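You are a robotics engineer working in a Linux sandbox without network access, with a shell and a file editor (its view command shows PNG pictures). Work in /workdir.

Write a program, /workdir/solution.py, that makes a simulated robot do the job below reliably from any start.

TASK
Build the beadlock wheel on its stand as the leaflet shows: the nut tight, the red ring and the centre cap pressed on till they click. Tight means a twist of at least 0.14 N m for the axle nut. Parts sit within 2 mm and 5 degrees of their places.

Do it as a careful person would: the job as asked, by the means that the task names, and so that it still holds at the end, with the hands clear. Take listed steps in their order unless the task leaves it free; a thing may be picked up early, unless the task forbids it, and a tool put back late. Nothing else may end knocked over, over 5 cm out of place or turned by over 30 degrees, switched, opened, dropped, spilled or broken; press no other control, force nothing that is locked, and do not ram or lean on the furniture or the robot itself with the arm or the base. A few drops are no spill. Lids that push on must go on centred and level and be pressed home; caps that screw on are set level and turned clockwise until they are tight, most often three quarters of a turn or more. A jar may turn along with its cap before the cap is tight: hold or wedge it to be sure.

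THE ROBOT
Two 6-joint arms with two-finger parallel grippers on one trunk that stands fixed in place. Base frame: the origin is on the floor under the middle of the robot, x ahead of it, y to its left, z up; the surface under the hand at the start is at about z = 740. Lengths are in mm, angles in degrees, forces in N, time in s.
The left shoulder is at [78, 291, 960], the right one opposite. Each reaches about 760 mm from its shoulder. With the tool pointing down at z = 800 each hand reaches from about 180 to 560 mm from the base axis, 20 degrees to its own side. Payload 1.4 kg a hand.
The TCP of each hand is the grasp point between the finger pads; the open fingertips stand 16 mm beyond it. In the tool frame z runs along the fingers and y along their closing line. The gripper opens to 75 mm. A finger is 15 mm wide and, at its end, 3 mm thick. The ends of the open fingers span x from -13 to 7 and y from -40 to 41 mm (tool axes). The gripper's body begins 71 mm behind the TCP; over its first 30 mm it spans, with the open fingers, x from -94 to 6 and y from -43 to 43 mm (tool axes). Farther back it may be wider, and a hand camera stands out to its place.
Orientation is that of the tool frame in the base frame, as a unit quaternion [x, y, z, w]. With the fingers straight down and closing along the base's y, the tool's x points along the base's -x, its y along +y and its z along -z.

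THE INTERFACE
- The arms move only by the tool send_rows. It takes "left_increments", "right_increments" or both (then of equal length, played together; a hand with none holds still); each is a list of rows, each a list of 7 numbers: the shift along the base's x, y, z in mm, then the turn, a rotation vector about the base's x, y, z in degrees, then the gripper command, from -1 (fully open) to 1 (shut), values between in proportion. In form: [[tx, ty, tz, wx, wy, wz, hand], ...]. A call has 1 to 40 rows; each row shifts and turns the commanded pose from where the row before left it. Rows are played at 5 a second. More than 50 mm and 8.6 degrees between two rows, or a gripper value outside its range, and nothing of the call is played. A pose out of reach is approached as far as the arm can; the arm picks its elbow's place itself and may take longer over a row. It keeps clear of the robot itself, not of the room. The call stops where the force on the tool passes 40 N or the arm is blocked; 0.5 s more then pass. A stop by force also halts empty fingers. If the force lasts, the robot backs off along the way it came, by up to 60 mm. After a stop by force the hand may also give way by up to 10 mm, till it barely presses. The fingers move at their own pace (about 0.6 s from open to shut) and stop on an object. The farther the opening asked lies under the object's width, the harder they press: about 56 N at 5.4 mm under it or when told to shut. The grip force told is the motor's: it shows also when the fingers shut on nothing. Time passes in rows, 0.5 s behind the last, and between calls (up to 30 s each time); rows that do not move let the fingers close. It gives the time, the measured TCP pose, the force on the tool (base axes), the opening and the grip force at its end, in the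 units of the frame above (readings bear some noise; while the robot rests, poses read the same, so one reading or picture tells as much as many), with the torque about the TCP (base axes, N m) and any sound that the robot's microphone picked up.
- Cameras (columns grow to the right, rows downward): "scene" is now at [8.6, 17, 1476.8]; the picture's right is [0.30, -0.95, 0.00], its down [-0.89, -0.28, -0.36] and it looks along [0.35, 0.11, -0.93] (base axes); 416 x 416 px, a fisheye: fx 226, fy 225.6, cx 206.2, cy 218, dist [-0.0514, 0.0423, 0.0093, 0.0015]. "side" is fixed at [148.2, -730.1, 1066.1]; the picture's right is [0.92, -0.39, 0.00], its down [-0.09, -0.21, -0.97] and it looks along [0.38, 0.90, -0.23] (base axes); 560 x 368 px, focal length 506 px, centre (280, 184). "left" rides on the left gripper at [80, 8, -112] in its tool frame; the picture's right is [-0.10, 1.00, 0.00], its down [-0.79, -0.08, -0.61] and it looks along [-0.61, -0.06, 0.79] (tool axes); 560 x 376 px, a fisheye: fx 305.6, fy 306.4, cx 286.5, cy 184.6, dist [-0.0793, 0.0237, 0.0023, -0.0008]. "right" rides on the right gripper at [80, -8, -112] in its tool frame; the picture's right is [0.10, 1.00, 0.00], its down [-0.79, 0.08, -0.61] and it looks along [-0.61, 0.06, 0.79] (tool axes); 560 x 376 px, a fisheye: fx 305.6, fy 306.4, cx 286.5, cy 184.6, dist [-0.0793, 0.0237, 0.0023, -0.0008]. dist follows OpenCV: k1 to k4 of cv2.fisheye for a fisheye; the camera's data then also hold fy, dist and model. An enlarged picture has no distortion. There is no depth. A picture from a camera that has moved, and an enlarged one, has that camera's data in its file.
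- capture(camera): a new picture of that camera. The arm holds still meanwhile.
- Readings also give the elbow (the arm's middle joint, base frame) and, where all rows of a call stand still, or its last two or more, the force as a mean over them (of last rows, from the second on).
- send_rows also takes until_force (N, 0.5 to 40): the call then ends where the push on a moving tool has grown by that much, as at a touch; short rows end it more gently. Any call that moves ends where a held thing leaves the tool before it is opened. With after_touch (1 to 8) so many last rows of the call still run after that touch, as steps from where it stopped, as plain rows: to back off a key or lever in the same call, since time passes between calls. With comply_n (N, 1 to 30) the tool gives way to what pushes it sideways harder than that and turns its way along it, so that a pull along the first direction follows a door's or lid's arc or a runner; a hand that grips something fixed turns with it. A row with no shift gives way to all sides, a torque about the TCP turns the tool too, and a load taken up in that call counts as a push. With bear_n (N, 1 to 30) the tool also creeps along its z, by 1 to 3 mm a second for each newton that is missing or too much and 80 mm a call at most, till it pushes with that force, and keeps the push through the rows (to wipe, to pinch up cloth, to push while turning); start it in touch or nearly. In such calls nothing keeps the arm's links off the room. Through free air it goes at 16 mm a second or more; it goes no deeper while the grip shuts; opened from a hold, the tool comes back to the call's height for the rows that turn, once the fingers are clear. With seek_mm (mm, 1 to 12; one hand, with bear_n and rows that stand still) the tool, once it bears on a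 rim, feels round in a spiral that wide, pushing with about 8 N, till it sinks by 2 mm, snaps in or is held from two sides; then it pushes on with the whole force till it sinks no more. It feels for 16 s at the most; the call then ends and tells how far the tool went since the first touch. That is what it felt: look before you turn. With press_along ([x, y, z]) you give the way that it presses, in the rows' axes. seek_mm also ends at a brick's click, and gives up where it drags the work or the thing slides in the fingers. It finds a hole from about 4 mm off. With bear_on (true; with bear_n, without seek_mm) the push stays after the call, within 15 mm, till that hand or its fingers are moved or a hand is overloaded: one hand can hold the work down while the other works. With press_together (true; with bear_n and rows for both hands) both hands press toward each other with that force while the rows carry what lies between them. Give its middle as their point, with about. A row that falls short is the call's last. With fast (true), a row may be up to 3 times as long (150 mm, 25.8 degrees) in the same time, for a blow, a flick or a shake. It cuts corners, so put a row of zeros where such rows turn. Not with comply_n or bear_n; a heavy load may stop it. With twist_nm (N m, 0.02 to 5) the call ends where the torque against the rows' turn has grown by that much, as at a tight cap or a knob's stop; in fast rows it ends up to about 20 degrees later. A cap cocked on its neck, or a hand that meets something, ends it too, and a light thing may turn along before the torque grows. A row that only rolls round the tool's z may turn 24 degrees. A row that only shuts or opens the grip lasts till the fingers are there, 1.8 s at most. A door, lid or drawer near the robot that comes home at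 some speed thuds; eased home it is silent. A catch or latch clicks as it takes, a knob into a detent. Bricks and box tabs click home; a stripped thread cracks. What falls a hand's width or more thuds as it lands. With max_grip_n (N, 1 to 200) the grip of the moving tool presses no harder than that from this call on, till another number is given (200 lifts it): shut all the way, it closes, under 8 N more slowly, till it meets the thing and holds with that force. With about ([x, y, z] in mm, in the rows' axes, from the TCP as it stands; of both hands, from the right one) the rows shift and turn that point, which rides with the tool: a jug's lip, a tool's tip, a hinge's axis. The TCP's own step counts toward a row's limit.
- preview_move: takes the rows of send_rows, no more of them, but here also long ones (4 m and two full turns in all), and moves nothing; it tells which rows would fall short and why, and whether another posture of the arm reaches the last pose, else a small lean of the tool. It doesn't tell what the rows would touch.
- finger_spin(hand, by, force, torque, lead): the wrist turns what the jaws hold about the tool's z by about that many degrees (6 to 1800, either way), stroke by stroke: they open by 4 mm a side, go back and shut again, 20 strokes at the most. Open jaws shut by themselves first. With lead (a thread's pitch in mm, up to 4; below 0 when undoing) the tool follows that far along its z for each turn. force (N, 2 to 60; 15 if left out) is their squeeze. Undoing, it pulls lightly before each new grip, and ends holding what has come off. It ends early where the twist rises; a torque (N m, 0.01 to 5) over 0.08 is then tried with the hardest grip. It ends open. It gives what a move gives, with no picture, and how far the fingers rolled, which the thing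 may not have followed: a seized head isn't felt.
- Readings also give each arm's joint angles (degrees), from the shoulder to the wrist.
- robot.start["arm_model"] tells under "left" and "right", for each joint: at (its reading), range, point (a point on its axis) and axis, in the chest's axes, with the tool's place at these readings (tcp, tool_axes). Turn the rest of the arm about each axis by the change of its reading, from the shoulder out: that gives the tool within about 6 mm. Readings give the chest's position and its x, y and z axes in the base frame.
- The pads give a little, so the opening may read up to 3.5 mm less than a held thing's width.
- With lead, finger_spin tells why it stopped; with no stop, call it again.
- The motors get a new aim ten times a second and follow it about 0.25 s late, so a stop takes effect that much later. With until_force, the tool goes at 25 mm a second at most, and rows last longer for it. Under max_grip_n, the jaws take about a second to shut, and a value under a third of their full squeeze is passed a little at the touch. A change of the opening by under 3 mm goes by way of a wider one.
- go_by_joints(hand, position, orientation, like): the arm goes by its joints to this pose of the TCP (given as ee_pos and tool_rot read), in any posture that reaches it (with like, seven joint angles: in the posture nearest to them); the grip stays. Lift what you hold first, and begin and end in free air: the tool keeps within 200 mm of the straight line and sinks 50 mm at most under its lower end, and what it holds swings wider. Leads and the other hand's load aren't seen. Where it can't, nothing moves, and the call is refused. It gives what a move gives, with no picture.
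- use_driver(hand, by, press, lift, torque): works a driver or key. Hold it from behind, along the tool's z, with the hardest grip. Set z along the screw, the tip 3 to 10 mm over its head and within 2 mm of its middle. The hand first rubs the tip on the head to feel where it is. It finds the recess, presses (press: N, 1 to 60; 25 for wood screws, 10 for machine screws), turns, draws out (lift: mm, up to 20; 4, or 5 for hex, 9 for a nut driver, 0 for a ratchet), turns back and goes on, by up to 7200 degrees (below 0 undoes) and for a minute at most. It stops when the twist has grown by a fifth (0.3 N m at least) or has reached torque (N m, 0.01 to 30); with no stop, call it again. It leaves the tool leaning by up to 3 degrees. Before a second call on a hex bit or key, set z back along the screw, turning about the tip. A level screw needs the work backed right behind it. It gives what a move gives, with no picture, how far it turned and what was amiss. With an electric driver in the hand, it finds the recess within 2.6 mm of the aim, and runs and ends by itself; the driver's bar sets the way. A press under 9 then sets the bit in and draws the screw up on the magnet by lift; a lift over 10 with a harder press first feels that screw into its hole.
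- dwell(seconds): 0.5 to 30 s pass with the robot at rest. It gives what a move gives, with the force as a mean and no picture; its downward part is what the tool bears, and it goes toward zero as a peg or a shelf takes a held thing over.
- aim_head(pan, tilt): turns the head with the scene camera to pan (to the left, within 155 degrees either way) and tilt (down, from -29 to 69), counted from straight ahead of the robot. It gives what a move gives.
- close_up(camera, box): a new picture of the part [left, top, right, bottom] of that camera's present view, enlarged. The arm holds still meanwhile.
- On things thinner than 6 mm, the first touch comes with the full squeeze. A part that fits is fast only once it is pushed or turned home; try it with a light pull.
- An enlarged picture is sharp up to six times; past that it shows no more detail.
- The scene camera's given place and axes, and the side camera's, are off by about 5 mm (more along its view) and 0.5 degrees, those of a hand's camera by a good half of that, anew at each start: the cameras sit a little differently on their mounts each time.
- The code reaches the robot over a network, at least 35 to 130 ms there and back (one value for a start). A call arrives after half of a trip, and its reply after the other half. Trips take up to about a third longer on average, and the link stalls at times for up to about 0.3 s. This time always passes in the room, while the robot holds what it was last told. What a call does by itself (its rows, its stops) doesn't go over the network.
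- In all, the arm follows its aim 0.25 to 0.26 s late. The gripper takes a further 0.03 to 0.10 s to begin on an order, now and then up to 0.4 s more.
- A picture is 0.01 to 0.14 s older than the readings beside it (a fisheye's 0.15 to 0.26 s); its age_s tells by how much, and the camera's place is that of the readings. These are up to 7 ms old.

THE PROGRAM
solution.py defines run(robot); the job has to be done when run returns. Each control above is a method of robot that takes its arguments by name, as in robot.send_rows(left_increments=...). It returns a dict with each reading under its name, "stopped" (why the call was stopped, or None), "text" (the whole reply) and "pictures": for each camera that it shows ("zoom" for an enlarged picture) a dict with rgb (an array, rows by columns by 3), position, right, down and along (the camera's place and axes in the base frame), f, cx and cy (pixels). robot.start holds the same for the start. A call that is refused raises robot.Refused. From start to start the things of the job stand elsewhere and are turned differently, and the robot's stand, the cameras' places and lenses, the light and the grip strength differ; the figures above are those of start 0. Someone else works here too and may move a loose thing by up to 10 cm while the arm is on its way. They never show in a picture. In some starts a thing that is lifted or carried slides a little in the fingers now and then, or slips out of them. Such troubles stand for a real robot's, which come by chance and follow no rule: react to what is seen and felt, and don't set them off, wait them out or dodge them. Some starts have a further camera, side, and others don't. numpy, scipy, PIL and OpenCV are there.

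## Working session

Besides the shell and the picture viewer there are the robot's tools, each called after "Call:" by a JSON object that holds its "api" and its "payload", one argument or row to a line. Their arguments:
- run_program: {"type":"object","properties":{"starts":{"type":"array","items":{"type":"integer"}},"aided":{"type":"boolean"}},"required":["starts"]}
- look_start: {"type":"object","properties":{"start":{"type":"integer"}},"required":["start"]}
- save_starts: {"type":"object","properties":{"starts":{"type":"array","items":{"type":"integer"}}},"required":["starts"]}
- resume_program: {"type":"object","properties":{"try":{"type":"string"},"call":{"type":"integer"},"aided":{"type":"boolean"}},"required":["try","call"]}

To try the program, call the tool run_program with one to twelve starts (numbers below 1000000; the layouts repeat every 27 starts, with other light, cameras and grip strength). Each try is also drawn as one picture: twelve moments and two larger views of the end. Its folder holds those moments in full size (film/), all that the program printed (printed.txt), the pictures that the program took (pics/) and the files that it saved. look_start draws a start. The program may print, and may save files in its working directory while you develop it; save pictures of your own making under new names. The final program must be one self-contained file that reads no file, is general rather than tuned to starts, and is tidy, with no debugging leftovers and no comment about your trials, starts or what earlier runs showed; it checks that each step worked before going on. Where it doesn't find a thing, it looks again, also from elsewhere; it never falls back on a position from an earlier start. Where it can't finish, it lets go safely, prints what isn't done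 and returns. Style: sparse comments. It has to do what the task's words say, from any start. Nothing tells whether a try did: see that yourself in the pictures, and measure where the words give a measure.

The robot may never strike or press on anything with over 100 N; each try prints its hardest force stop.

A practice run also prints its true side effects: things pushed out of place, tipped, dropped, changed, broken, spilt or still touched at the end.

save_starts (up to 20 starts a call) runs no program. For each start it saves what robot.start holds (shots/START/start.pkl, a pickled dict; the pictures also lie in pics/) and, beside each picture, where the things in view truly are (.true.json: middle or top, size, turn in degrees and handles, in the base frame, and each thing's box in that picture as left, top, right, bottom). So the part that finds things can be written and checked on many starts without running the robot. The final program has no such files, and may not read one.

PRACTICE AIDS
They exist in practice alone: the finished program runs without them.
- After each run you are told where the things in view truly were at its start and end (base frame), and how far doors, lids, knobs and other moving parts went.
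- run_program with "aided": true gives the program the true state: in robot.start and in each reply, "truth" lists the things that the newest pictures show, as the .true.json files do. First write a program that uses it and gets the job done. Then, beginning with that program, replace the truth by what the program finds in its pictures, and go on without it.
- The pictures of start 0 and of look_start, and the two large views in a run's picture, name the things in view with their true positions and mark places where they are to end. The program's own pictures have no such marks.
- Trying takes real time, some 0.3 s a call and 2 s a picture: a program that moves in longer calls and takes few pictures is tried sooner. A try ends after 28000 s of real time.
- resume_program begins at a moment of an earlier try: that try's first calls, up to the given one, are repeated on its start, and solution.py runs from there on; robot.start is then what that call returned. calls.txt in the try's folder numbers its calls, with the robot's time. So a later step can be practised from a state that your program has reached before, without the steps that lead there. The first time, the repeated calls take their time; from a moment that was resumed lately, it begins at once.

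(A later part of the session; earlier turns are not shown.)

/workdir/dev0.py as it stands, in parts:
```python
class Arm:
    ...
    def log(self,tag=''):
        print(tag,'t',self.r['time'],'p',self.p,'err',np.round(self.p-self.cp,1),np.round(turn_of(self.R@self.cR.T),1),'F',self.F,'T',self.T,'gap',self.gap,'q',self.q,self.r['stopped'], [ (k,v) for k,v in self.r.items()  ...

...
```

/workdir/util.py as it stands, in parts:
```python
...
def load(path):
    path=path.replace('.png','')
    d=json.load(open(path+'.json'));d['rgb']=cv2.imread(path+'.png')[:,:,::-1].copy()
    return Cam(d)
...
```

```bash
cd /workdir && cat model.py && cat parts.py && cat util.py && cat lay2.py && cat mont.py
```

```text
class Pose:
    def __init__(self, p, R=None):
        self.p = np.array(p, float)
        self.R = np.eye(3) if R is None else np.array(R, float)

    def __matmul__(self, other):
        return Pose(self.p + self.R @ other.p, self.R @ other.R)

    def inv(self):
        return Pose(-self.R.T @ self.p, self.R.T)

    def at(self, pts):
        return np.asarray(pts, float) @ self.R.T + self.p

    def local(self, pts):
        return (np.asarray(pts, float) - self.p) @ self.R

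    def shifted(self, d):
        return Pose(self.p + d, self.R)

    def turned(self, vec_deg, about):
        S = turn(vec_deg)
        return Pose(about + S @ (self.p - about), S @ self.R)

    @property
    def tilt(self):
        return np.degrees(np.arccos(np.clip(self.R[2, 2], -1, 1)))

    @property
    def yaw(self):
        return np.degrees(np.arctan2(self.R[1, 0] - self.R[0, 1], self.R[0, 0] + self.R[1, 1]))


def circle(r, z, centre=(0, 0), gap=1.2):
    a = np.linspace(0, 2 * np.pi, int(np.clip(2 * np.pi * r / gap, 20, 110)), endpoint=False)
    return np.c_[centre[0] + r * np.cos(a), centre[1] + r * np.sin(a), np.full(len(a), z), -np.sin(a), np.cos(a), 0 * a]


def segment(a, b, gap=1.0):
    a, b = np.array(a, float), np.array(b, float)
    n = max(2, int(np.linalg.norm(b - a) / gap))
    t = (np.arange(n) + 0.5) / n
    return np.c_[a + np.outer(t, b - a), np.tile(unit(b - a), (n, 1))]


def hex_corners(flats, z):
    a = np.radians(np.arange(6) * 60)
    return np.c_[flats / np.sqrt(3) * np.cos(a), flats / np.sqrt(3) * np.sin(a), np.full(6, z)]


def hexagon(flats, z, gap=0.6):
    c = hex_corners(flats, z)
    return np.vstack([segment(c[i - 1], c[i], gap) for i in range(6)])


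def six_holes(pitch_r, r, z, phase):
    return np.vstack([circle(r, z, pitch_r * np.array([np.cos(a), np.sin(a)])) for a in np.radians(np.arange(6) * 60 + phase)])


class Shape:
    """A turned part: its section (r, z), the circles and walls that show as edges, and edges that turn with it."""

    def __init__(self, section, rings, walls=(), marks=None, hex_above=None):
        self.section = np.array(section, float)
        self.radius, self.height = self.section.max(0)
        self.rings, self.walls, self.hex_above = rings, walls, hex_above
        self.marks = np.zeros((0, 6)) if marks is None else marks
        self.solid = np.zeros((int(self.height * 5) + 8, int(self.radius * 5) + 8), np.uint8)
        cv2.fillPoly(self.solid, [np.round((self.section + [0, 0.6]) * 5 * 16).astype(np.int32)], 1, shift=4)
        self.solid = cv2.erode(self.solid, np.ones((3, 3), np.uint8)).astype(bool)

    def inside(self, pts):
        r, z = np.hypot(pts[..., 0], pts[..., 1]), pts[..., 2]
        if self.hex_above is not None:
            x, y = np.abs(pts[..., 0]), np.abs(pts[..., 1])
            r = np.where((z > self.hex_above) & (r > 5), np.maximum(y, 0.866 * x + 0.5 * y), r)
        i = np.clip(z * 5 + 3.5, 0, self.solid.shape[0] - 1).astype(int)
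        return self.solid[i, np.minimum(r * 5 + 0.5, self.solid.shape[1] - 1).astype(int)]

    def hides(self, pose, pts, eye):
        a, e = pose.local(pts), pose.local(eye)
        d = e - a
        d /= np.linalg.norm(d, axis=1, keepdims=True)
        mid = np.array([0, 0, self.height / 2]) - a
        along = (mid * d).sum(1)
        span = self.radius ** 2 + self.height ** 2 / 4 - (mid * mid).sum(1) + along ** 2
        near = np.nonzero(span > 0)[0]
        half = np.sqrt(span[near])
        lo, hi = np.maximum(along[near] - half, 0.4), np.maximum(along[near] + half, 0.4)
        t = lo[:, None] + (hi - lo)[:, None] * np.linspace(0, 1, 70) ** 1.5
        out = np.zeros(len(a), bool)
        out[near] = self.inside(a[near, None] + t[..., None] * d[near, None]).any(1)
        return out

    def edges(self, pose, eye, marks=True):
        out = [circle(r, z) for r, z in self.rings]
        e = pose.local(eye)
        for (r0, z0), (r1, z1) in self.walls:
            reach = r0 + (r1 - r0) / (z1 - z0) * (e[2] - z0)
            if abs(reach) < np.hypot(e[0], e[1]):
                for side in (-1, 1):
                    a = np.arctan2(e[1], e[0]) + side * np.arccos(reach / np.hypot(e[0], e[1]))
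                    out.append(segment([r0 * np.cos(a), r0 * np.sin(a), z0], [r1 * np.cos(a), r1 * np.sin(a), z1], 0.8))
        out = np.vstack(out + [self.marks] * marks)
        return pose.at(out[:, :3]), out[:, 3:] @ pose.R.T


class Picture(Cam):
    """A picture with its colour gradients."""

    def __init__(self, pic):
        super().__init__(pic)
        g = cv2.GaussianBlur(np.log(self.rgb.astype(np.float32) + 12), (0, 0), 0.9)
        self.gx, self.gy = cv2.Sobel(g, -1, 1, 0, scale=1 / 8), cv2.Sobel(g, -1, 0, 1, scale=1 / 8)
        self.covers = []

    def sample(self, image, uv):
        uv = uv.astype(np.float32)
        return cv2.remap(image, uv[..., 0], uv[..., 1], cv2.INTER_LINEAR, borderMode=cv2.BORDER_REPLICATE)

    def visible(self, shape, pose, others=(), marks=True, margin=3):
        pts, dirs = shape.edges(pose, self.p, marks)
        uv = self.pixels(pts)
        ok = ((uv > margin) & (uv < np.array(self.rgb.shape[1::-1]) - 1 - margin)).all(1) & ((pts - self.p) @ self.R[:, 2] > 5)
        for body, where in [(shape, pose), *others, *self.covers]:
            ok[ok] = ~body.hides(where, pts[ok], self.p)
        t = self.pixels(pts[ok] + 0.05 * dirs[ok]) - uv[ok]
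        t /= np.linalg.norm(t, axis=1, keepdims=True) + 1e-12
        return pts[ok], uv[ok], np.c_[-t[:, 1], t[:, 0]]

    def crossings(self, uv, normal, span):
        """The four best edges met along each normal: their offsets in pixels and their clearness."""
        s = np.arange(-span, span + 0.1, 0.5)
        at = uv[:, None] + s[:, None] * normal[:, None]
        gx, gy = self.sample(self.gx, at), self.sample(self.gy, at)
        nx, ny = normal[:, 0, None, None], normal[:, 1, None, None]
        m = np.linalg.norm(gx * nx + gy * ny, axis=2)
        aside = np.linalg.norm(gy * nx - gx * ny, axis=2)
        a, b, c = m[:, :-2], m[:, 1:-1], m[:, 2:]
        clear = np.maximum(b - 2 * aside[:, 1:-1], 0) * ((b > a) & (b >= c))
        clear = clear ** 2 / (clear ** 2 + 0.03 ** 2) * (0.7 + 0.3 * np.tanh(b / 0.15))
        offset = s[1:-1] + 0.25 * (a - c) / np.minimum(a - 2 * b + c, -1e-6) * (clear > 0)
        top = np.argsort(-clear * (1 - 0.5 * np.abs(s[1:-1]) / span), axis=1)[:, :4]
        return np.take_along_axis(offset, top, 1), np.take_along_axis(clear, top, 1)

    def edge_maps(self):
        """Twelve maps at half size, one for each way that an edge may run."""
        if not hasattr(self, "maps"):
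            xx, yy, xy = ((a * b).sum(2) for a, b in ((self.gx, self.gx), (self.gy, self.gy), (self.gx, self.gy)))
            xx, yy, xy = (cv2.GaussianBlur(v, (0, 0), 0.8) for v in (xx, yy, xy))
            power = np.hypot(xx - yy, 2 * xy)
            ang = 0.5 * np.arctan2(2 * xy, xx - yy)
            clear = power / (power + 0.03 ** 2) * (0.7 + 0.3 * np.tanh(np.sqrt(power) / 0.15))
            self.maps = []
            for k in range(12):
                m = (clear * np.exp(6 * (np.cos(2 * (ang - k * np.pi / 12)) - 1))).astype(np.float32)
                m = cv2.resize(cv2.GaussianBlur(m, (0, 0), 1.0), None, fx=0.5, fy=0.5, interpolation=cv2.INTER_AREA)
                self.maps.append(m - 0.7 * cv2.blur(m, (21, 21)))
        return self.maps

    def slides(self, uv, normal, reach, count=3):
        """The shifts in pixels, at most `reach`, that lay an outline best on the picture's edges."""
        n = int(min(reach / 2, 140)) + 1
        maps = [np.pad(m, n) for m in self.edge_maps()]
        total = np.zeros((2 * n + 1, 2 * n + 1), np.float32)
        ways = np.round(np.arctan2(normal[:, 1], normal[:, 0]) / np.pi * 12).astype(int) % 12
        for (u, v), k in zip(np.round((uv - 0.5) / 2).astype(int), ways):
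            total += maps[k][v:v + 2 * n + 1, u:u + 2 * n + 1]
        g = np.arange(-n, n + 1)
        total[np.hypot(*np.meshgrid(g, g)) > n] = -1e9
        v, u = np.nonzero((total == cv2.dilate(total, np.ones((5, 5), np.uint8))) & (total > -1e8))
        order = np.argsort(-total[v, u])[:count]
        return [2.0 * np.array([u[i] - n, v[i] - n]) for i in order]


def refine(pic, shape, pose, doubt, others=(), marks=True, prior=None, frame=np.eye(3), widths=((3, 2.2, 1.6), (1.4, 1.0, 0.8, 0.8))):
    """Fits a pose to the edges; `doubt` is the freedom in mm and degrees about `frame`. Gives the pose and a score."""
    prior = prior or pose
    middle = [0, 0, shape.height / 2]
    scale = np.maximum(np.array(doubt, float), 1e-4)
    axes = np.kron(np.eye(2), frame) * scale
    score = 0.0
    for stage in widths:
        pts, uv, normal = pic.visible(shape, pose, others, marks)
        if len(pts) < 20:
            return pose, 0.0
        offset, clear = pic.crossings(uv, normal, 3 * stage[0])
        centre = pose.at(middle)
        move = np.stack([((pic.pixels(pts + 0.05 * e) - uv) * normal).sum(1) / 0.05 for e in np.eye(3)], 1)
        J = np.c_[move, np.radians(np.cross(pts - centre, move))] @ axes
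        away = np.linalg.solve(axes, np.r_[centre - prior.at(middle), turn_of(pose.R @ prior.R.T)])
        x = np.zeros(6)
        for width in np.repeat(stage, 3):
            res = offset - (J @ x)[:, None]
            like = clear * np.exp(-0.5 * (res / width) ** 2)
            w = like / (like.sum(1, keepdims=True) + 0.25) / (width ** 2 * 6)
            x += np.linalg.solve((J.T * w.sum(1)) @ J + np.eye(6), J.T @ (w * res).sum(1) - away - x)
        step = axes @ x
        pose = pose.turned(step[3:], centre).shifted(step[:3])
        score = (clear * np.exp(-0.5 * (offset - (J @ x)[:, None]) ** 2)).max(1).mean()
    return pose, float(score)


def best_yaw(pic, shape, pose, others=(), angles=np.arange(0, 60, 3)):
    """Turns a part about its axis till its hexagon and holes lie on edges."""
    only = copy.copy(shape)
    only.rings, only.walls = [], []
    best = (-1, pose)
    for a in angles:
        trial = pose @ Pose([0, 0, 0], turn([0, 0, a]))
        _, uv, normal = pic.visible(only, trial, others)
        if len(uv) > 10:
            offset, clear = pic.crossings(uv, normal, 5)
            best = max(best, ((clear * np.exp(-0.5 * (offset / 1.5) ** 2)).max(1).mean(), trial), key=lambda b: b[0])
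    return best[1]


def find_upright(pic, shape, pose, reach, others=(), count=3):
    """Looks for an upright part within `reach` mm of a pose, at that pose's height."""
    best = (pose, 0.0)
    for first in (True, False):
        middle = pose.at([0, 0, shape.height / 2])
        px = pic.f[0] / np.linalg.norm(middle - pic.p)
        _, uv, normal = pic.visible(shape, pose, others, marks=False)
        if len(uv) < 20:
            return best
        for shift in pic.slides(uv, normal, reach * px, count):
            trial = pose.shifted(pic.on_plane(pic.pixels(middle) + shift, middle[2]) - middle)
            trial, score = refine(pic, shape, trial, [5, 5, 0, 0, 0, 0], others, marks=False)
            if len(shape.marks):
                trial = best_yaw(pic, shape, trial, others)
                trial, score = refine(pic, shape, trial, [5, 5, 0, 0, 0, 10], others)
            best = max(best, (trial, score), key=lambda b: b[1])
        if np.linalg.norm(best[0].p - pose.p) < 4:
            break
        pose, reach, count = best[0], 5, 2
    return best


HUB = Shape([(3.3, 0), (11, 0), (11, 3), (7, 3), (7, 35.5), (3.3, 35.5)],
            [(11, 0), (11, 3), (3.6, 35.5)], [((11, 0), (11, 3))],
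            np.vstack([hexagon(14, 35.5), hexagon(14, 3.1)] + [segment(c, c + [0, 0, 32]) for c in hex_corners(14, 3)]), 3)
BACK = Shape([(7.5, 0), (28, 0), (28, 2.5), (25.5, 2.5), (25.5, 9), (22.3, 9), (22.3, 14), (21, 15), (7.5, 15)],
             [(28, 0), (28, 2.5), (25.5, 9), (22.3, 14), (21, 15)], [], np.vstack([hexagon(15, 15), six_holes(14.5, 3.7, 15, 0)]))
TYRE = Shape([(26, 2), (40, 0), (50, 5), (53, 22), (50, 39), (40, 44), (26, 42)], [(26, 42), (26, 2)])
BRASS = Shape([(23, 0), (25.5, 0), (25.5, 26), (23, 26)], [(25.5, 0), (25.5, 26), (23, 26)], [((25.5, 0), (25.5, 26))])
FRONT = Shape([(7.5, 0), (22.3, 0), (22.3, 10), (25.5, 10), (25.5, 16), (28, 16), (28, 19), (21.5, 19), (21.5, 25), (18.5, 25), (18.5, 17), (7.5, 17)],
              [(22.3, 0), (25.5, 10), (28, 16), (28, 19), (21.5, 25), (18.5, 25), (18.5, 17)], [((22.3, 0), (22.3, 10))], np.vstack([hexagon(15, 17), six_holes(14.5, 3.7, 17, 0)]))
NUT = Shape([(3, 0), (10, 0), (10, 12), (6, 12), (6, 17), (3, 17)], [(9.7, 0), (9.7, 12), (6, 16.3), (3.3, 17)], [((9.8, 0), (9.8, 12)), ((6, 12), (6, 16.3))])
RING = Shape([(21.5, 0), (29, 0), (29, 6), (21.5, 6)], [(29, 0), (29, 6), (21.5, 6), (21.5, 0)], [((29, 0), (29, 6))])
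CAP = Shape([(0, 0), (9.5, 0), (9.5, 9), (7.5, 11), (0, 11)], [(9.5, 0), (9.5, 9), (7.5, 11)], [((9.5, 0), (9.5, 9))])
AXLE = Shape([(0, 10), (9, 10), (9, 23), (3, 23), (3, 72), (2, 73), (0, 73)], [(9, 10), (9, 23)], [((9, 10), (9, 23)), ((3, 23), (3, 72))])
from base import *
import json,glob
np.set_printoptions(suppress=True,precision=2,linewidth=170)
def load(path):
    path=path.replace('.png','')
    d=json.load(open(path+'.json'));d['rgb']=cv2.imread(path+'.png')[:,:,::-1].copy()
    return Cam(d)
def ortho(c,cx,cy,half,res,z=740):
    n=int(2*half/res);g=(np.arange(n)-n/2)*res
    P=np.stack(np.broadcast_arrays(cx-g[:,None],cy-g[None,:],z),-1)
    uv=c.pixels(P).astype(np.float32)
    return cv2.remap(c.rgb,uv[...,0],uv[...,1],cv2.INTER_CUBIC)
def save(n,*ims,cols=None):
    cols=cols or len(ims)
    h=max(i.shape[0] for i in ims);w=max(i.shape[1] for i in ims)
    M=np.zeros(((len(ims)+cols-1)//cols*h,cols*w,3),np.uint8)
    for k,i in enumerate(ims):
        if i.ndim==2:i=np.dstack([i]*3)
        M[k//cols*h:k//cols*h+i.shape[0],k%cols*w:k%cols*w+i.shape[1]]=np.clip(i,0,255)
    cv2.imwrite(f'/workdir/v/{n}.png',M[:,:,::-1])
def loadp(path):
    path=path.replace('.png','')
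    d=json.load(open(path+'.json'));d['rgb']=cv2.imread(path+'.png')[:,:,::-1].copy()
    return Picture(d)
for _f in ('grid.py','model.py','parts.py'): exec(open('/workdir/'+_f).read())
def overlay(pic,items,size=560,gamma=0.6,half=None,others=(),centre=None):
    uv=np.vstack([pic.visible(s,p,others)[1] for s,p in items])
    c=(uv.max(0)+uv.min(0))/2 if centre is None else centre;h=half or (uv.max(0)-uv.min(0)).max()/2+12
    k=size/(2*h);M=np.array([[k,0,size/2-k*c[0]],[0,k,size/2-k*c[1]]])
    im=cv2.warpAffine(pic.rgb,M,(size,size),flags=cv2.INTER_CUBIC)
    im=(255*(im/255.)**gamma).astype(np.uint8)
    for q in uv@M[:,:2].T+M[:,2]: cv2.circle(im,(int(q[0]*16),int(q[1]*16)),12,(0,255,0),-1,cv2.LINE_AA,4)
    return im
import json,pickle,glob,numpy as np
np.set_printoptions(suppress=True)
def truth(s):
    T={}
    for f in glob.glob(f'shots/{s%27}/pics/*.true.json'):
        for t in json.load(open(f))['things']: T[t['name']]=t
    return T
if __name__=='__main__':
  for s in range(27):
    T=truth(s)
    st=T['wheel stand'];a=np.radians(st['yaw']+90);R=np.array([[np.cos(a),np.sin(a)],[-np.sin(a),np.cos(a)]])
    o=f"{s:2d} "
    for n in ['hexagon hub','back rim half','crawler tyre','brass weight ring','front rim half','axle nut','beadlock ring','centre cap','wheel leaflet','printed bumper','door lever']:
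        if n in T:
            v=R@(np.array(T[n]['centre'][:2])-st['centre'][:2]); o+=f"{n[:4]}({v[0]:.0f},{v[1]:.0f}) "
            if n=='wheel leaflet': o+=f"{T[n]['yaw']-st['yaw']:.0f} "
    print(o)
    print('     L',[int(np.hypot(T[n]['centre'][0]-60,T[n]['centre'][1]-300)) for n in ['wheel stand','hexagon hub','back rim half','crawler tyre','brass weight ring','front rim half','axle nut','beadlock ring','centre cap']],'R',[int(np.hypot(T[n]['centre'][0]-60,T[n]['centre'][1]+300)) for n in ['wheel stand','hexagon hub','back rim half','crawler tyre','brass weight ring','front rim half','axle nut','beadlock ring','centre cap']])
import sys,cv2,numpy as np
def mont(files,out,cols=3,scale=1.0):
    ims=[cv2.imread(f) for f in files]
    ims=[cv2.resize(i,None,fx=scale,fy=scale,interpolation=cv2.INTER_AREA if scale<1 else cv2.INTER_CUBIC) for i in ims]
    h=max(i.shape[0] for i in ims);w=max(i.shape[1] for i in ims)
    rows=(len(ims)+cols-1)//cols
    M=np.zeros((rows*h,cols*w,3),np.uint8)
    for k,i in enumerate(ims):
        M[k//cols*h:k//cols*h+i.shape[0],k%cols*w:k%cols*w+i.shape[1]]=i
        cv2.putText(M,'/'.join(files[k].split('/')[-3:]).replace('pics/',''),(k%cols*w+3,k//cols*h+12),0,0.4,(0,255,255),1)
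    cv2.imwrite(out,M)
if __name__=='__main__':
    mont(sys.argv[4:],sys.argv[1],int(sys.argv[2]),float(sys.argv[3]))
```

View /workdir/start0/pics/000_scene.png

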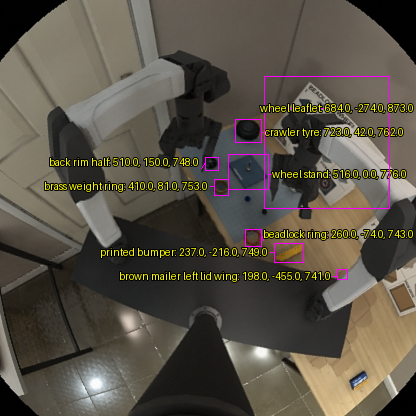

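```bash
cd /workdir && python lay2.py && ls runs runs/005_start2/pics | head -100 && cat shots/0/pics/000_scene.true.json | head -c 2500
```

```text
 0 hexa(-109,195) back(-110,102) craw(117,176) bras(-132,-18) fron(128,-149) axle(-68,-103) bead(-129,-233) cent(-40,-174) whee(313,-75) 1 prin(-45,-350) 
     L [545, 523, 474, 711, 412, 663, 466, 424, 499] R [545, 729, 636, 746, 517, 453, 433, 301, 367]
 1 hexa(-91,45) back(-96,184) craw(74,182) bras(-154,-92) fron(-6,-148) axle(116,3) bead(99,-175) cent(-79,-140) whee(309,-88) 7 prin(-45,-350) door(-326,407) 
     L [484, 397, 434, 590, 340, 497, 600, 606, 425] R [439, 480, 619, 631, 355, 292, 471, 304, 295]
 2 hexa(-115,3) back(-145,164) craw(7,146) bras(-84,-268) fron(2,-133) axle(-100,-93) bead(118,-63) cent(-153,-97) whee(275,-55) 0 prin(-45,-350) door(-326,407) 
     L [426, 318, 261, 412, 515, 487, 380, 559, 342] R [616, 550, 680, 736, 376, 525, 481, 659, 446]
 3 hexa(-152,-86) back(70,-132) craw(46,177) bras(-3,-138) fron(-106,150) axle(-143,-136) bead(-107,-230) cent(-109,7) prin(-45,-350) door(-326,407) 
     L [468, 408, 600, 454, 548, 310, 454, 552, 373] R [545, 376, 529, 705, 461, 595, 347, 327, 475]
 4 hexa(-124,23) back(-138,202) craw(117,163) bras(-115,105) fron(16,-153) axle(-66,-260) bead(119,-64) cent(-150,-119) whee(291,-52) -1 prin(-45,-350) door(-326,407) 
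     L [538, 418, 475, 689, 451, 557, 508, 653, 389] R [497, 507, 687, 686, 590, 355, 229, 479, 368]
 5 hexa(-174,105) back(-130,190) craw(25,161) bras(-116,-75) fron(50,-124) axle(-28,-150) bead(-75,-228) cent(105,52) prin(-46,-350) 
     L [558, 448, 535, 645, 427, 586, 507, 465, 674] R [595, 692, 774, 757, 509, 488, 442, 358, 672]
 6 hexa(104,-67) back(-156,198) craw(94,169) bras(-114,110) fron(54,-158) axle(-22,-128) bead(-100,-146) cent(110,-1) whee(303,-57) -4 prin(-45,-349) 
     L [497, 590, 451, 642, 431, 541, 463, 386, 605] R [538, 495, 738, 720, 646, 394, 408, 390, 559]
 7 hexa(85,-79) back(-134,-120) craw(82,150) bras(-133,10) fron(-75,-250) axle(-53,177) bead(139,10) cent(57,-216) whee(323,5) -3 prin(-45,-349) 
     L [497, 570, 350, 623, 372, 433, 519, 635, 551] R [538, 478, 420, 699, 549, 284, 712, 579, 339]
 8 hexa(-102,-235) back(-115,135) craw(72,161) bras(-141,-30) fron(-35,-109) axle(122,54) bead(67,-197) cent(-119,-181) prin(-45,-351) door(-326,407) 
     L [637, 560, 555, 741, 494, 601, 766, 715, 530] R [528, 272, 627, 705, 460, 415, 634, 400, 317]
 9 hexa(109,68) back(127,-102) craw(78,174) bras(-135,94) fron(103,-193) axle(119,-6) bead(-33,-153) cent(-117,35) whee(293,-120) -3 prin(-45,-349) door(-327,407) 
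     L [497, 620, 612, 630, 405, 593, 612, 454, 395] R [538, 625, 471, 721, 632, 378, 558, 382, 571]
10 hexa(-190,-19) back(-185,189) craw(-50,179) bras(-109,41) fron(-91,-281) axle(91,152) bead(-11,-142) cent(104,-114) prin(-45,-350) door(-326,407) 
     L [491, 334, 270, 405, 374, 591, 546, 551, 633] R [615, 476, 661, 718, 572, 387, 787, 521, 634]
11 hexa(-54,-257) back(129,16) craw(112,173) bras(-93,197) fron(-148,-71) axle(-110,107) bead(71,-163) cent(8,158) whee(300,-79) -1 prin(-45,-350) door(-326,407) 
     L [538, 519, 668, 688, 510, 386, 456, 613, 585] R [497, 234, 555, 694, 681, 416, 592, 369, 654]
12 hexa(-116,98) back(-54,173) craw(71,165) bras(-130,24) fron(-122,-97) axle(9,-262) bead(-66,-200) cent(91,-86) prin(-45,-350) door(-327,407) 
     L [545, 467, 557, 665, 426, 412, 564, 477, 625] R [545, 632, 710, 723, 558, 437, 297, 337, 491]
13 hexa(-71,-213) back(-93,187) craw(110,180) bras(116,51) fron(99,-124) axle(-110,117) bead(-122,-62) cent(-173,35) whee(308,-96) 4 prin(-45,-350) door(-326,407) 
     L [484, 459, 438, 624, 603, 594, 395, 365, 315] R [439, 222, 623, 637, 516, 348, 553, 378, 483]
14 hexa(-78,97) back(-126,-85) craw(41,164) bras(-145,63) fron(71,-141) axle(-109,-18) bead(-8,-234) cent(-158,155) whee(275,2) -9 prin(-45,-350) door(-326,407) 
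     L [538, 482, 409, 617, 408, 611, 427, 554, 434] R [497, 582, 400, 666, 549, 389, 466, 271, 641]
15 hexa(-99,218) back(-129,47) craw(53,175) bras(-176,-43) fron(75,-163) axle(-47,-118) bead(-98,-187) cent(-88,159) whee(303,-51) -4 prin(-45,-350) door(-326,407) 
     L [484, 447, 360, 568, 310, 579, 450, 424, 430] R [439, 653, 486, 619, 408, 303, 317, 250, 594]
16 hexa(-134,-106) back(-151,199) craw(23,162) bras(-128,101) fron(45,-140) axle(-60,-100) bead(-35,-257) cent(-95,42) whee(274,-113) -3 prin(-45,-349) door(-327,407) 
     L [497, 350, 455, 576, 414, 531, 425, 473, 418] R [538, 434, 739, 701, 639, 408, 434, 278, 577]
17 hexa(113,233) back(-159,164) craw(39,140) bras(-153,20) fron(32,-135) axle(-115,-136) bead(-62,-262) cent(-83,-190) prin(-45,-350) 
     L [325, 543, 314, 428, 203, 337, 191, 284, 234] R [777, 1036, 891, 921, 750, 670, 609, 514, 570]
18 hexa(-68,105) back(-156,185) craw(49,161) bras(-88,-138) fron(-176,43) axle(-138,-206) bead(16,-266) cent(22,-138) prin(-46,-350) door(-327,407) 
     L [558, 537, 513, 666, 447, 412, 399, 560, 557] R [595, 690, 771, 762, 447, 631, 379, 343, 466]
19 hexa(-39,176) back(-27,-165) craw(76,172) bras(-69,-264) fron(-167,-48) axle(98,-25) bead(127,-217) cent(-121,107) whee(301,7) -1 prin(-45,-349) door(-327,407) 
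     L [497, 530, 461, 627, 443, 324, 588, 620, 423] R [538, 710, 370, 719, 270, 497, 533, 368, 644]
20 hexa(-167,171) back(-86,115) craw(38,140) bras(-132,33) fron(54,-142) axle(100,-52) bead(-62,-148) cent(-178,-126) whee(260,-26) -10 prin(-45,-350) door(-326,407) 
     L [484, 365, 418, 543, 354, 554, 586, 444, 327] R [439, 615, 550, 583, 473, 314, 414, 286, 330]
21 hexa(-130,-4) back(-103,122) craw(27,158) bras(-110,-66) fron(-11,-163) axle(-180,-83) bead(-161,-158) cent(104,-233) whee(304,-38) 4 prin(-45,-349) door(-327,407) 
     L [497, 370, 446, 578, 378, 477, 306, 327, 601] R [538, 534, 657, 698, 471, 374, 467, 389, 343]
22 hexa(145,70) back(-6,141) craw(129,173) bras(134,-18) fron(53,-251) axle(38,-177) bead(-120,-19) cent(-128,-189) whee(318,-52) -1 prin(-45,-349) 
     L [534, 684, 550, 688, 668, 635, 596, 415, 444] R [447, 565, 585, 652, 482, 245, 297, 415, 246]
23 hexa(-174,-211) back(-41,147) craw(84,175) bras(-91,-132) fron(-144,69) axle(147,55) bead(37,-115) cent(127,-132) whee(283,21) -2 prin(-45,-349) 
     L [497, 326, 513, 636, 394, 385, 653, 521, 612] R [538, 343, 681, 723, 403, 608, 625, 431, 443]
24 hexa(120,5) back(-122,33) craw(75,185) bras(-156,-74) fron(82,-133) axle(137,75) bead(89,-240) cent(-52,-150) whee(296,-16) -8 prin(-45,-350) door(-326,407) 
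     L [426, 540, 300, 482, 325, 555, 545, 620, 453] R [616, 704, 572, 808, 463, 589, 765, 542, 473]
25 hexa(-49,238) back(114,45) craw(-28,142) bras(-49,-226) fron(104,-173) axle(91,150) bead(-141,-69) cent(-62,-103) whee(283,-35) -1 prin(-45,-349) door(-326,408) 
     L [534, 544, 650, 529, 531, 659, 645, 398, 482] R [447, 674, 528, 582, 216, 337, 617, 366, 335]
26 hexa(126,-71) back(129,62) craw(-22,161) bras(-133,17) fron(57,-161) axle(-109,-64) bead(-49,-152) cent(-30,-290) whee(313,-0) 10 prin(-45,-349) 
     L [497, 612, 637, 536, 374, 544, 379, 438, 489] R [538, 500, 626, 696, 556, 392, 473, 382, 246]
runs:
003_start2
004_start2
005_start2
006_start2
007_start2
007_start24

runs/005_start2/pics:
000_left.json
000_left.png
000_right.json
000_right.png
000_scene.json
000_scene.png
000_side.json
000_side.png
006_left.json
006_left.png
007_zoom.json
007_zoom.png
012_left.json
012_left.png
013_zoom.json
013_zoom.png
018_left.json
018_left.png
019_zoom.json
019_zoom.png
024_left.json
024_left.png
025_zoom.json
025_zoom.png
029_left.json
029_left.png
030_zoom.json
030_zoom.png
035_left.json
035_left.png
036_zoom.json
036_zoom.png
041_left.json
041_left.png
042_zoom.json
042_zoom.png
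047_left.json
047_left.png
048_zoom.json
048_zoom.png
053_left.json
053_left.png
054_zoom.json
054_zoom.png
059_left.json
059_left.png
060_zoom.json
060_zoom.png
065_left.json
065_left.png
066_zoom.json
066_zoom.png
071_left.json
071_left.png
072_zoom.json
072_zoom.png
077_left.json
077_left.png
078_zoom.json
078_zoom.png
083_left.json
083_left.png
084_zoom.json
084_zoom.png
089_left.json
089_left.png
090_zoom.json
090_zoom.png
{"time_s": 0.0, "things": [{"name": "hexagon hub", "centre": [577.0, 215.0, 758.0], "size": [22.0, 22.0, 36.0], "yaw": 100.0, "tilt": 0, "foot_top_z": [740.0, 775.0]}, {"name": "back rim half", "centre": [510.0, 150.0, 748.0], "size": [56.0, 56.0, 15.0], "yaw": -101.0, "tilt": 0, "foot_top_z": [740.0, 755.0], "box": [205, 157, 218, 170]}, {"name": "brass weight ring", "centre": [410.0, 81.0, 753.0], "size": [51.0, 51.0, 26.0], "yaw": 33.0, "tilt": 0, "foot_top_z": [740.0, 766.0], "box": [214, 179, 228, 195]}, {"name": "crawler tyre", "centre": [723.0, 42.0, 762.0], "size": [106.0, 106.0, 44.0], "yaw": -104.0, "tilt": 0, "foot_top_z": [740.0, 784.0], "box": [235, 119, 261, 142]}, {"name": "front rim half", "centre": [501.0, -196.0, 753.0], "size": [56.0, 56.0, 25.0], "yaw": -152.0, "tilt": 0, "foot_top_z": [740.0, 765.0]}, {"name": "axle nut", "centre": [395.0, -25.0, 748.0], "size": [20.0, 20.0, 17.0], "yaw": 106.0, "tilt": 0, "foot_top_z": [740.0, 757.0]}, {"name": "beadlock ring", "centre": [260.0, -74.0, 743.0], "size": [58.0, 58.0, 7.0], "yaw": -88.0, "tilt": 0, "foot_top_z": [740.0, 747.0], "box": [245, 229, 261, 246]}, {"name": "centre cap", "centre": [365.0, -95.0, 745.0], "size": [19.0, 19.0, 11.0], "yaw": 129.0, "tilt": 0, "foot_top_z": [740.0, 751.0]}, {"name": "printed bumper", "centre": [237.0, -216.0, 749.0], "size": [116.0, 24.0, 17.0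], "yaw": -51.0, "tilt": 0, "foot_top_z": [740.0, 757.0], "box": [274, 243, 303, 262]}, {"name": "wheel stand", "centre": [516.0, 0.0, 776.0], "size": [124.0, 110.0, 73.0], "yaw": -135.0, "tilt": 0, "foot_top_z": [740.0, 813.0], "box": [228, 154, 268, 189]}, {"name": "brown mailer left inner wall", "centre": [144.0, -283.0, 741.0], "handles": [[159.0, -269.0, 741.0]], "moves": "turns", "axis": [0.71, -0.71, 0.0], "pivot": [124.0, -303.0, 741.0], "now": -0.0, "shut_open": [90.0, 0.0]}, {"name": "brown mailer left wall top", "centre": [122.0, -306.0, 741.0], "moves": "turns", "axis": [0.71, -0.71, 0.0], "pivot": [119.0, -308.0, 741.0], "now": -0.0, "shut_open": [90.0, 0.0]}, {"name": "brown mailer left outer wall", "centre": [99.0, -328.0, 741.0], "moves": "turns", "axis": [0.71, -0.71, 0.0], "pivot": [78.0, -349.0, 741.0], "now": -0.0, "shut_open": [90.0, 0.0]}, {"name": "brown mailer left back ear", "centre": [147.0, -392.0, 741.0], "handles": [[157.0, -377.0, 741.0]], "moves": "turns", "axis": [0.71, -0.71, 0.0], "pivot": [133.0, -409.0, 741.0], "now": 0.0, "shut_open": [90.0, 0.0]}, {"name": "brown mailer left 
```

View /workdir/start0/pics/000_side.png

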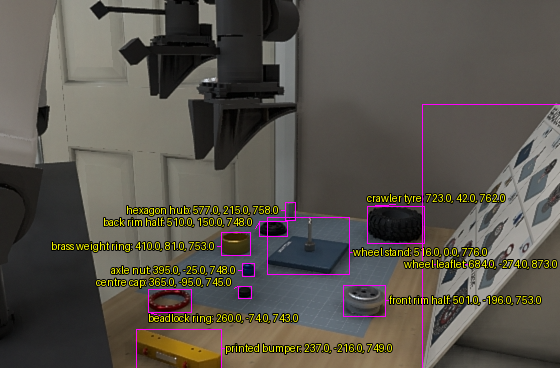

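```bash
cd /workdir && cat e3.py && cat t7.py && ls v
```

```text
def run(robot):
    import json
    st=robot.start
    A=[Arm(robot,'left'),Arm(robot,'right')]
    log=[]
    for a,p,h,lean in((A[0],[465,165,860],-18,20),(A[1],[380,-250,830],10,0)):
        a.K=Kinematics(st['arm_model'][a.side],st['chest position'])
        a.move(p,tool_axes(h,lean))
        a.q0=a.K.inverse(a.cp,a.cR,a.q)
    rng=np.random.default_rng(0)
    x=np.zeros(6)
    seq=[np.array([1,1,1,1,1,1.])*v for v in [.5,1,1.25,1.5,1.6,1.7,1.8,2,1,.6,.3,0,-.2,-.4,-.6,-.7,-.8,-1.5,-1.5,1.5]]
    for k in range(30):
        x=np.clip(x+rng.normal(0,1,6),-2.5,2.5);seq.append(x)
    for k,x in enumerate(seq):
        kw={}
        for a in A:
            p,R,_,_=a.K.forward(a.q0+x)
            n=2
            kw[a.side+'_increments']=[[*map(float,(p-a.cp)/n),*map(float,turn_of(R@a.cR.T)/n),-1]]*n+[[0]*6+[-1]]*(k%2)
            a.cp,a.cR=p,R
        r=robot.send_rows(**kw)
        row=[x.tolist()]
        for a in A:
            a.read(r);row.append((a.K.inverse(a.p,a.R,a.q)-a.q0).tolist());row.append(np.r_[a.F,a.T].tolist())
        log.append(row)
    json.dump(log,open('log.json','w'))
from util import *
import pickle
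from scipy.optimize import least_squares
D=[d for d in pickle.load(open('D.pkl','rb')) if d['i']['share']>0.5 and d['i']['n']>1500]
st=pickle.load(open('shots/2/start.pkl','rb'))
K=Kinematics(st['arm_model']['left'],st['chest position'])
for d in D:
    d['fk']=K.forward(d['q'])
    l=d['l'];d['tp']=np.array(l[2]);d['tR']=np.array(l[3])
    qr=K.inverse(d['tp'],d['tR'],d['q']);qc=K.inverse(np.array(l[4]),np.array(l[5]),d['q'])
    d['lag']=qc-qr if qc is not None else np.zeros(6)
def res(x,mode):
    o=[]
    for d in D:
        p,R,pts,ax=d['fk']
        com=(pts[3]+p)/2
        g=np.cross(com-pts,-UP);g=(g*ax).sum(1)/300
        dq=x[:6]+(x[18:24]*g if mode>0 else 0)+(x[24:30]*np.tanh(d['lag']/.15) if mode>1 else 0)
        w=dq@ax;t=np.radians(dq)@np.cross(ax,d['rp']-pts)
        t=t+d['tR']@x[6:9]+x[12:15]+np.cross(np.radians(x[15:18]),d['rp']-[400,150,740]);w=w+d['tR']@x[9:12]+x[15:18]
        o.append(np.r_[d['p']-d['rp']-t,4*(turn_of(d['R']@d['rR'].T)-w)])
    return np.array(o)
sig=np.r_[[2]*6,[3]*3,[.3]*3,[3]*3,[.2]*3,[1]*6,[.5]*6]
for mode in range(3):
    r=least_squares(lambda x:np.r_[res(x,mode).ravel()/.4,x/sig],np.zeros(30))
    print(mode,res(r.x,mode).std(0)/[1,1,1,4,4,4]);print(r.x.reshape(5,6))
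print(np.array([d['lag'] for d in D])[::2])
print(np.abs([d['lag'] for d in D]).mean(0))
a.png
b.png
```

```bash
cd /workdir && ls runs/007_start2 runs/003_start2/pics && python -c "
import json,numpy as np
np.set_printoptions(suppress=True,precision=2,linewidth=200)
L=json.load(open('runs/007_start2/log.json'))
for r in L[:26]: print(np.round(r[0],2)[:1],np.array(r[1]),np.array(r[3]),np.array(r[2])[:3])
" && python -c "
import pickle
s=pickle.load(open('/workdir/shots/2/start.pkl','rb'))
print(s.keys()); print(s['arm_model']['left']); print(s['pictures']['left'].keys())
"
```

```text
runs/003_start2/pics:
000_left.json
000_left.png
000_right.json
000_right.png
000_scene.json
000_scene.png
000_side.json
000_side.png
003_scene.json
003_scene.png
004_zoom.json
004_zoom.png
005_zoom.json
005_zoom.png
006_zoom.json
006_zoom.png
007_zoom.json
007_zoom.png
008_zoom.json
008_zoom.png
009_zoom.json
009_zoom.png

runs/007_start2:
calls.txt
film
film.png
log.json
pics
printed.txt
solution.py
[0.5] [-0.03 -0.79  0.9   0.99 -0.08  0.5 ] [ 0.22 -0.62  0.5   0.47  0.09  0.58] [-3.6  1.8 -0.1]
[1.] [0.59 0.03 0.9  0.96 0.59 0.55] [ 0.71 -0.17  0.49  0.63  0.38  0.61] [-3.2  1.6  0.8]
[1.25] [0.85 0.08 0.86 0.99 0.81 0.91] [0.85 0.18 0.54 0.94 0.55 0.64] [-0.7  0.8  1.6]
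[1.5] [1.11 0.36 0.96 0.97 0.9  0.93] [1.29 0.49 0.86 1.04 0.93 0.98] [0.  0.  1.9]
[1.6] [1.28 0.63 0.85 1.07 1.15 1.17] [1.29 0.51 1.09 1.01 0.91 0.98] [0.2 0.4 1.7]
[1.7] [1.32 0.49 1.34 0.87 1.27 1.33] [1.5  0.56 1.24 1.07 1.11 1.08] [1.3 0.2 2. ]
[1.8] [1.43 0.61 1.26 1.09 1.36 1.32] [1.47 0.68 1.19 1.24 1.2  1.4 ] [ 0.7 -0.1  1.9]
[2.] [1.45 0.72 1.7  1.1  1.29 1.6 ] [1.68 1.26 1.15 1.64 1.33 1.5 ] [1.  0.7 0.9]
[1.] [1.12 0.76 1.55 1.21 1.23 1.51] [1.33 1.06 1.34 1.28 1.26 1.39] [0.  0.1 0.8]
[0.6] [1.03 0.68 1.64 1.09 1.19 1.19] [0.82 1.14 1.2  1.09 1.08 0.99] [-2.6  0.3 -1.3]
[0.3] [0.62 0.83 1.37 1.27 0.83 0.83] [0.47 1.12 1.19 0.97 0.77 0.73] [-1.4 -0.3 -2.4]
[0.] [0.49 0.73 0.73 1.19 0.82 0.69] [0.15 0.96 0.83 0.65 0.39 0.29] [-1.8 -0.2 -1.1]
[-0.2] [0.2  0.74 0.7  0.93 0.53 0.3 ] [0.11 1.08 0.64 0.49 0.3  0.25] [-1.  -0.3 -2.3]
[-0.4] [0.01 0.66 0.12 0.51 0.3  0.13] [-0.26  1.    0.06  0.44  0.13 -0.01] [-0.6 -0.6 -1.9]
[-0.6] [-0.1   0.64  0.06  0.59  0.26  0.02] [-0.42  0.95  0.04  0.27 -0.08 -0.06] [-0.7  0.4 -2. ]
[-0.7] [-0.45  0.65 -0.03  0.35 -0.26 -0.26] [-0.5   0.72 -0.06 -0.21 -0.14 -0.37] [-1.1 -0.7 -1.6]
[-0.8] [-0.47  0.66 -0.1   0.41 -0.27 -0.28] [-0.54  0.68 -0.04 -0.3  -0.25 -0.41] [-0.9 -0.2 -1.1]
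[-1.5] [-1.14  0.09 -0.66 -0.37 -0.81 -1.01] [-1.31  0.02 -0.71 -0.73 -0.85 -1.17] [-0.3 -0.6 -2.9]
[-1.5] [-1.15  0.07 -0.69 -0.44 -0.8  -1.03] [-1.27  0.   -0.7  -0.83 -0.73 -1.13] [ 0.3 -0.3 -2.6]
[1.5] [1.1  0.35 0.83 0.87 0.77 0.57] [1.   0.56 0.49 1.18 0.62 0.57] [0.4 0.3 1.1]
[0.13] [0.59 0.29 0.86 0.72 0.48 0.57] [0.42 0.37 0.68 0.81 0.2  0.67] [ 0.9 -1.4 -0.6]
[1.43] [ 0.9   0.25  0.91 -0.41 -0.57  0.55] [ 1.04  0.53  0.49 -0.62 -0.61  0.6 ] [-1.3  0.9  0.3]
[-0.9] [-0.54  0.34 -0.45 -0.58 -0.91  0.67] [-0.67  0.48 -0.37 -0.98 -0.97  0.39] [-4.1  0.4 -0.6]
[-0.48] [-0.55  0.4  -0.47 -0.75 -1.73  0.57] [-0.59  0.46 -0.38 -1.11 -1.65  0.48] [-3.9  1.5  0. ]
[0.42] [-0.17  0.6  -0.98 -0.7  -1.84  0.63] [ 0.03  0.62 -0.93 -1.09 -1.85  0.41] [-3.8  2.4  0.8]
[-0.59] [-0.45  0.53 -1.55 -0.77 -1.91  0.58] [-0.39  0.7  -1.16 -1.05 -1.84  0.46] [-4.   1.8 -0.1]
dict_keys(['stopped', 'text', 'time', 'left_ee_pos', 'left_tool_rot', 'left_contact_force', 'left_torque', 'left_finger_gap', 'left_gripper_force', 'left_joint angles', 'left_elbow', 'right_ee_pos', 'right_tool_rot', 'right_contact_force', 'right_torque', 'right_finger_gap', 'right_gripper_force', 'right_joint angles', 'right_elbow', 'chest position', 'chest axes', 'head pan, tilt', 'pictures', 'arm_model'])
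{'at': [15.01, 11.94, 0.0, 96.74, 71.08, 89.78, 14.74], 'range': [[-148.0, 173.0], [-88.0, 118.0], [0.0, 0.0], [2.0, 175.0], [-88.0, 88.0], [2.0, 178.0], [-118.0, 118.0]], 'point': [[60.0, 300.0, -40.9], [79.3, 294.8, 0.0], [79.3, 294.8, 0.0], [132.1, 280.6, 258.3], [374.8, 215.6, 236.6], [413.3, 205.3, 162.8], [375.2, 215.4, 127.3]], 'axis': [[0.0, 0.0, -1.0], [0.2589, 0.9659, 0.0], [0.0, 0.0, 0.0], [0.2589, 0.9659, 0.0], [0.2589, 0.9659, 0.0], [0.9659, -0.2589, 0.0041], [-0.003, 0.0047, 1.0]], 'slides': [False, False, False, False, False, False, False], 'tcp': [331.6, 214.9, -3.8], 'tool_axes': [[-1.0, 0.0047, -0.003], [0.0047, 1.0, -0.0047], [0.003, -0.0047, -1.0]]}
dict_keys(['position', 'right', 'down', 'along', 'f', 'cx', 'cy', 'fy', 'dist', 'model', 'age_s', 'rgb'])
```

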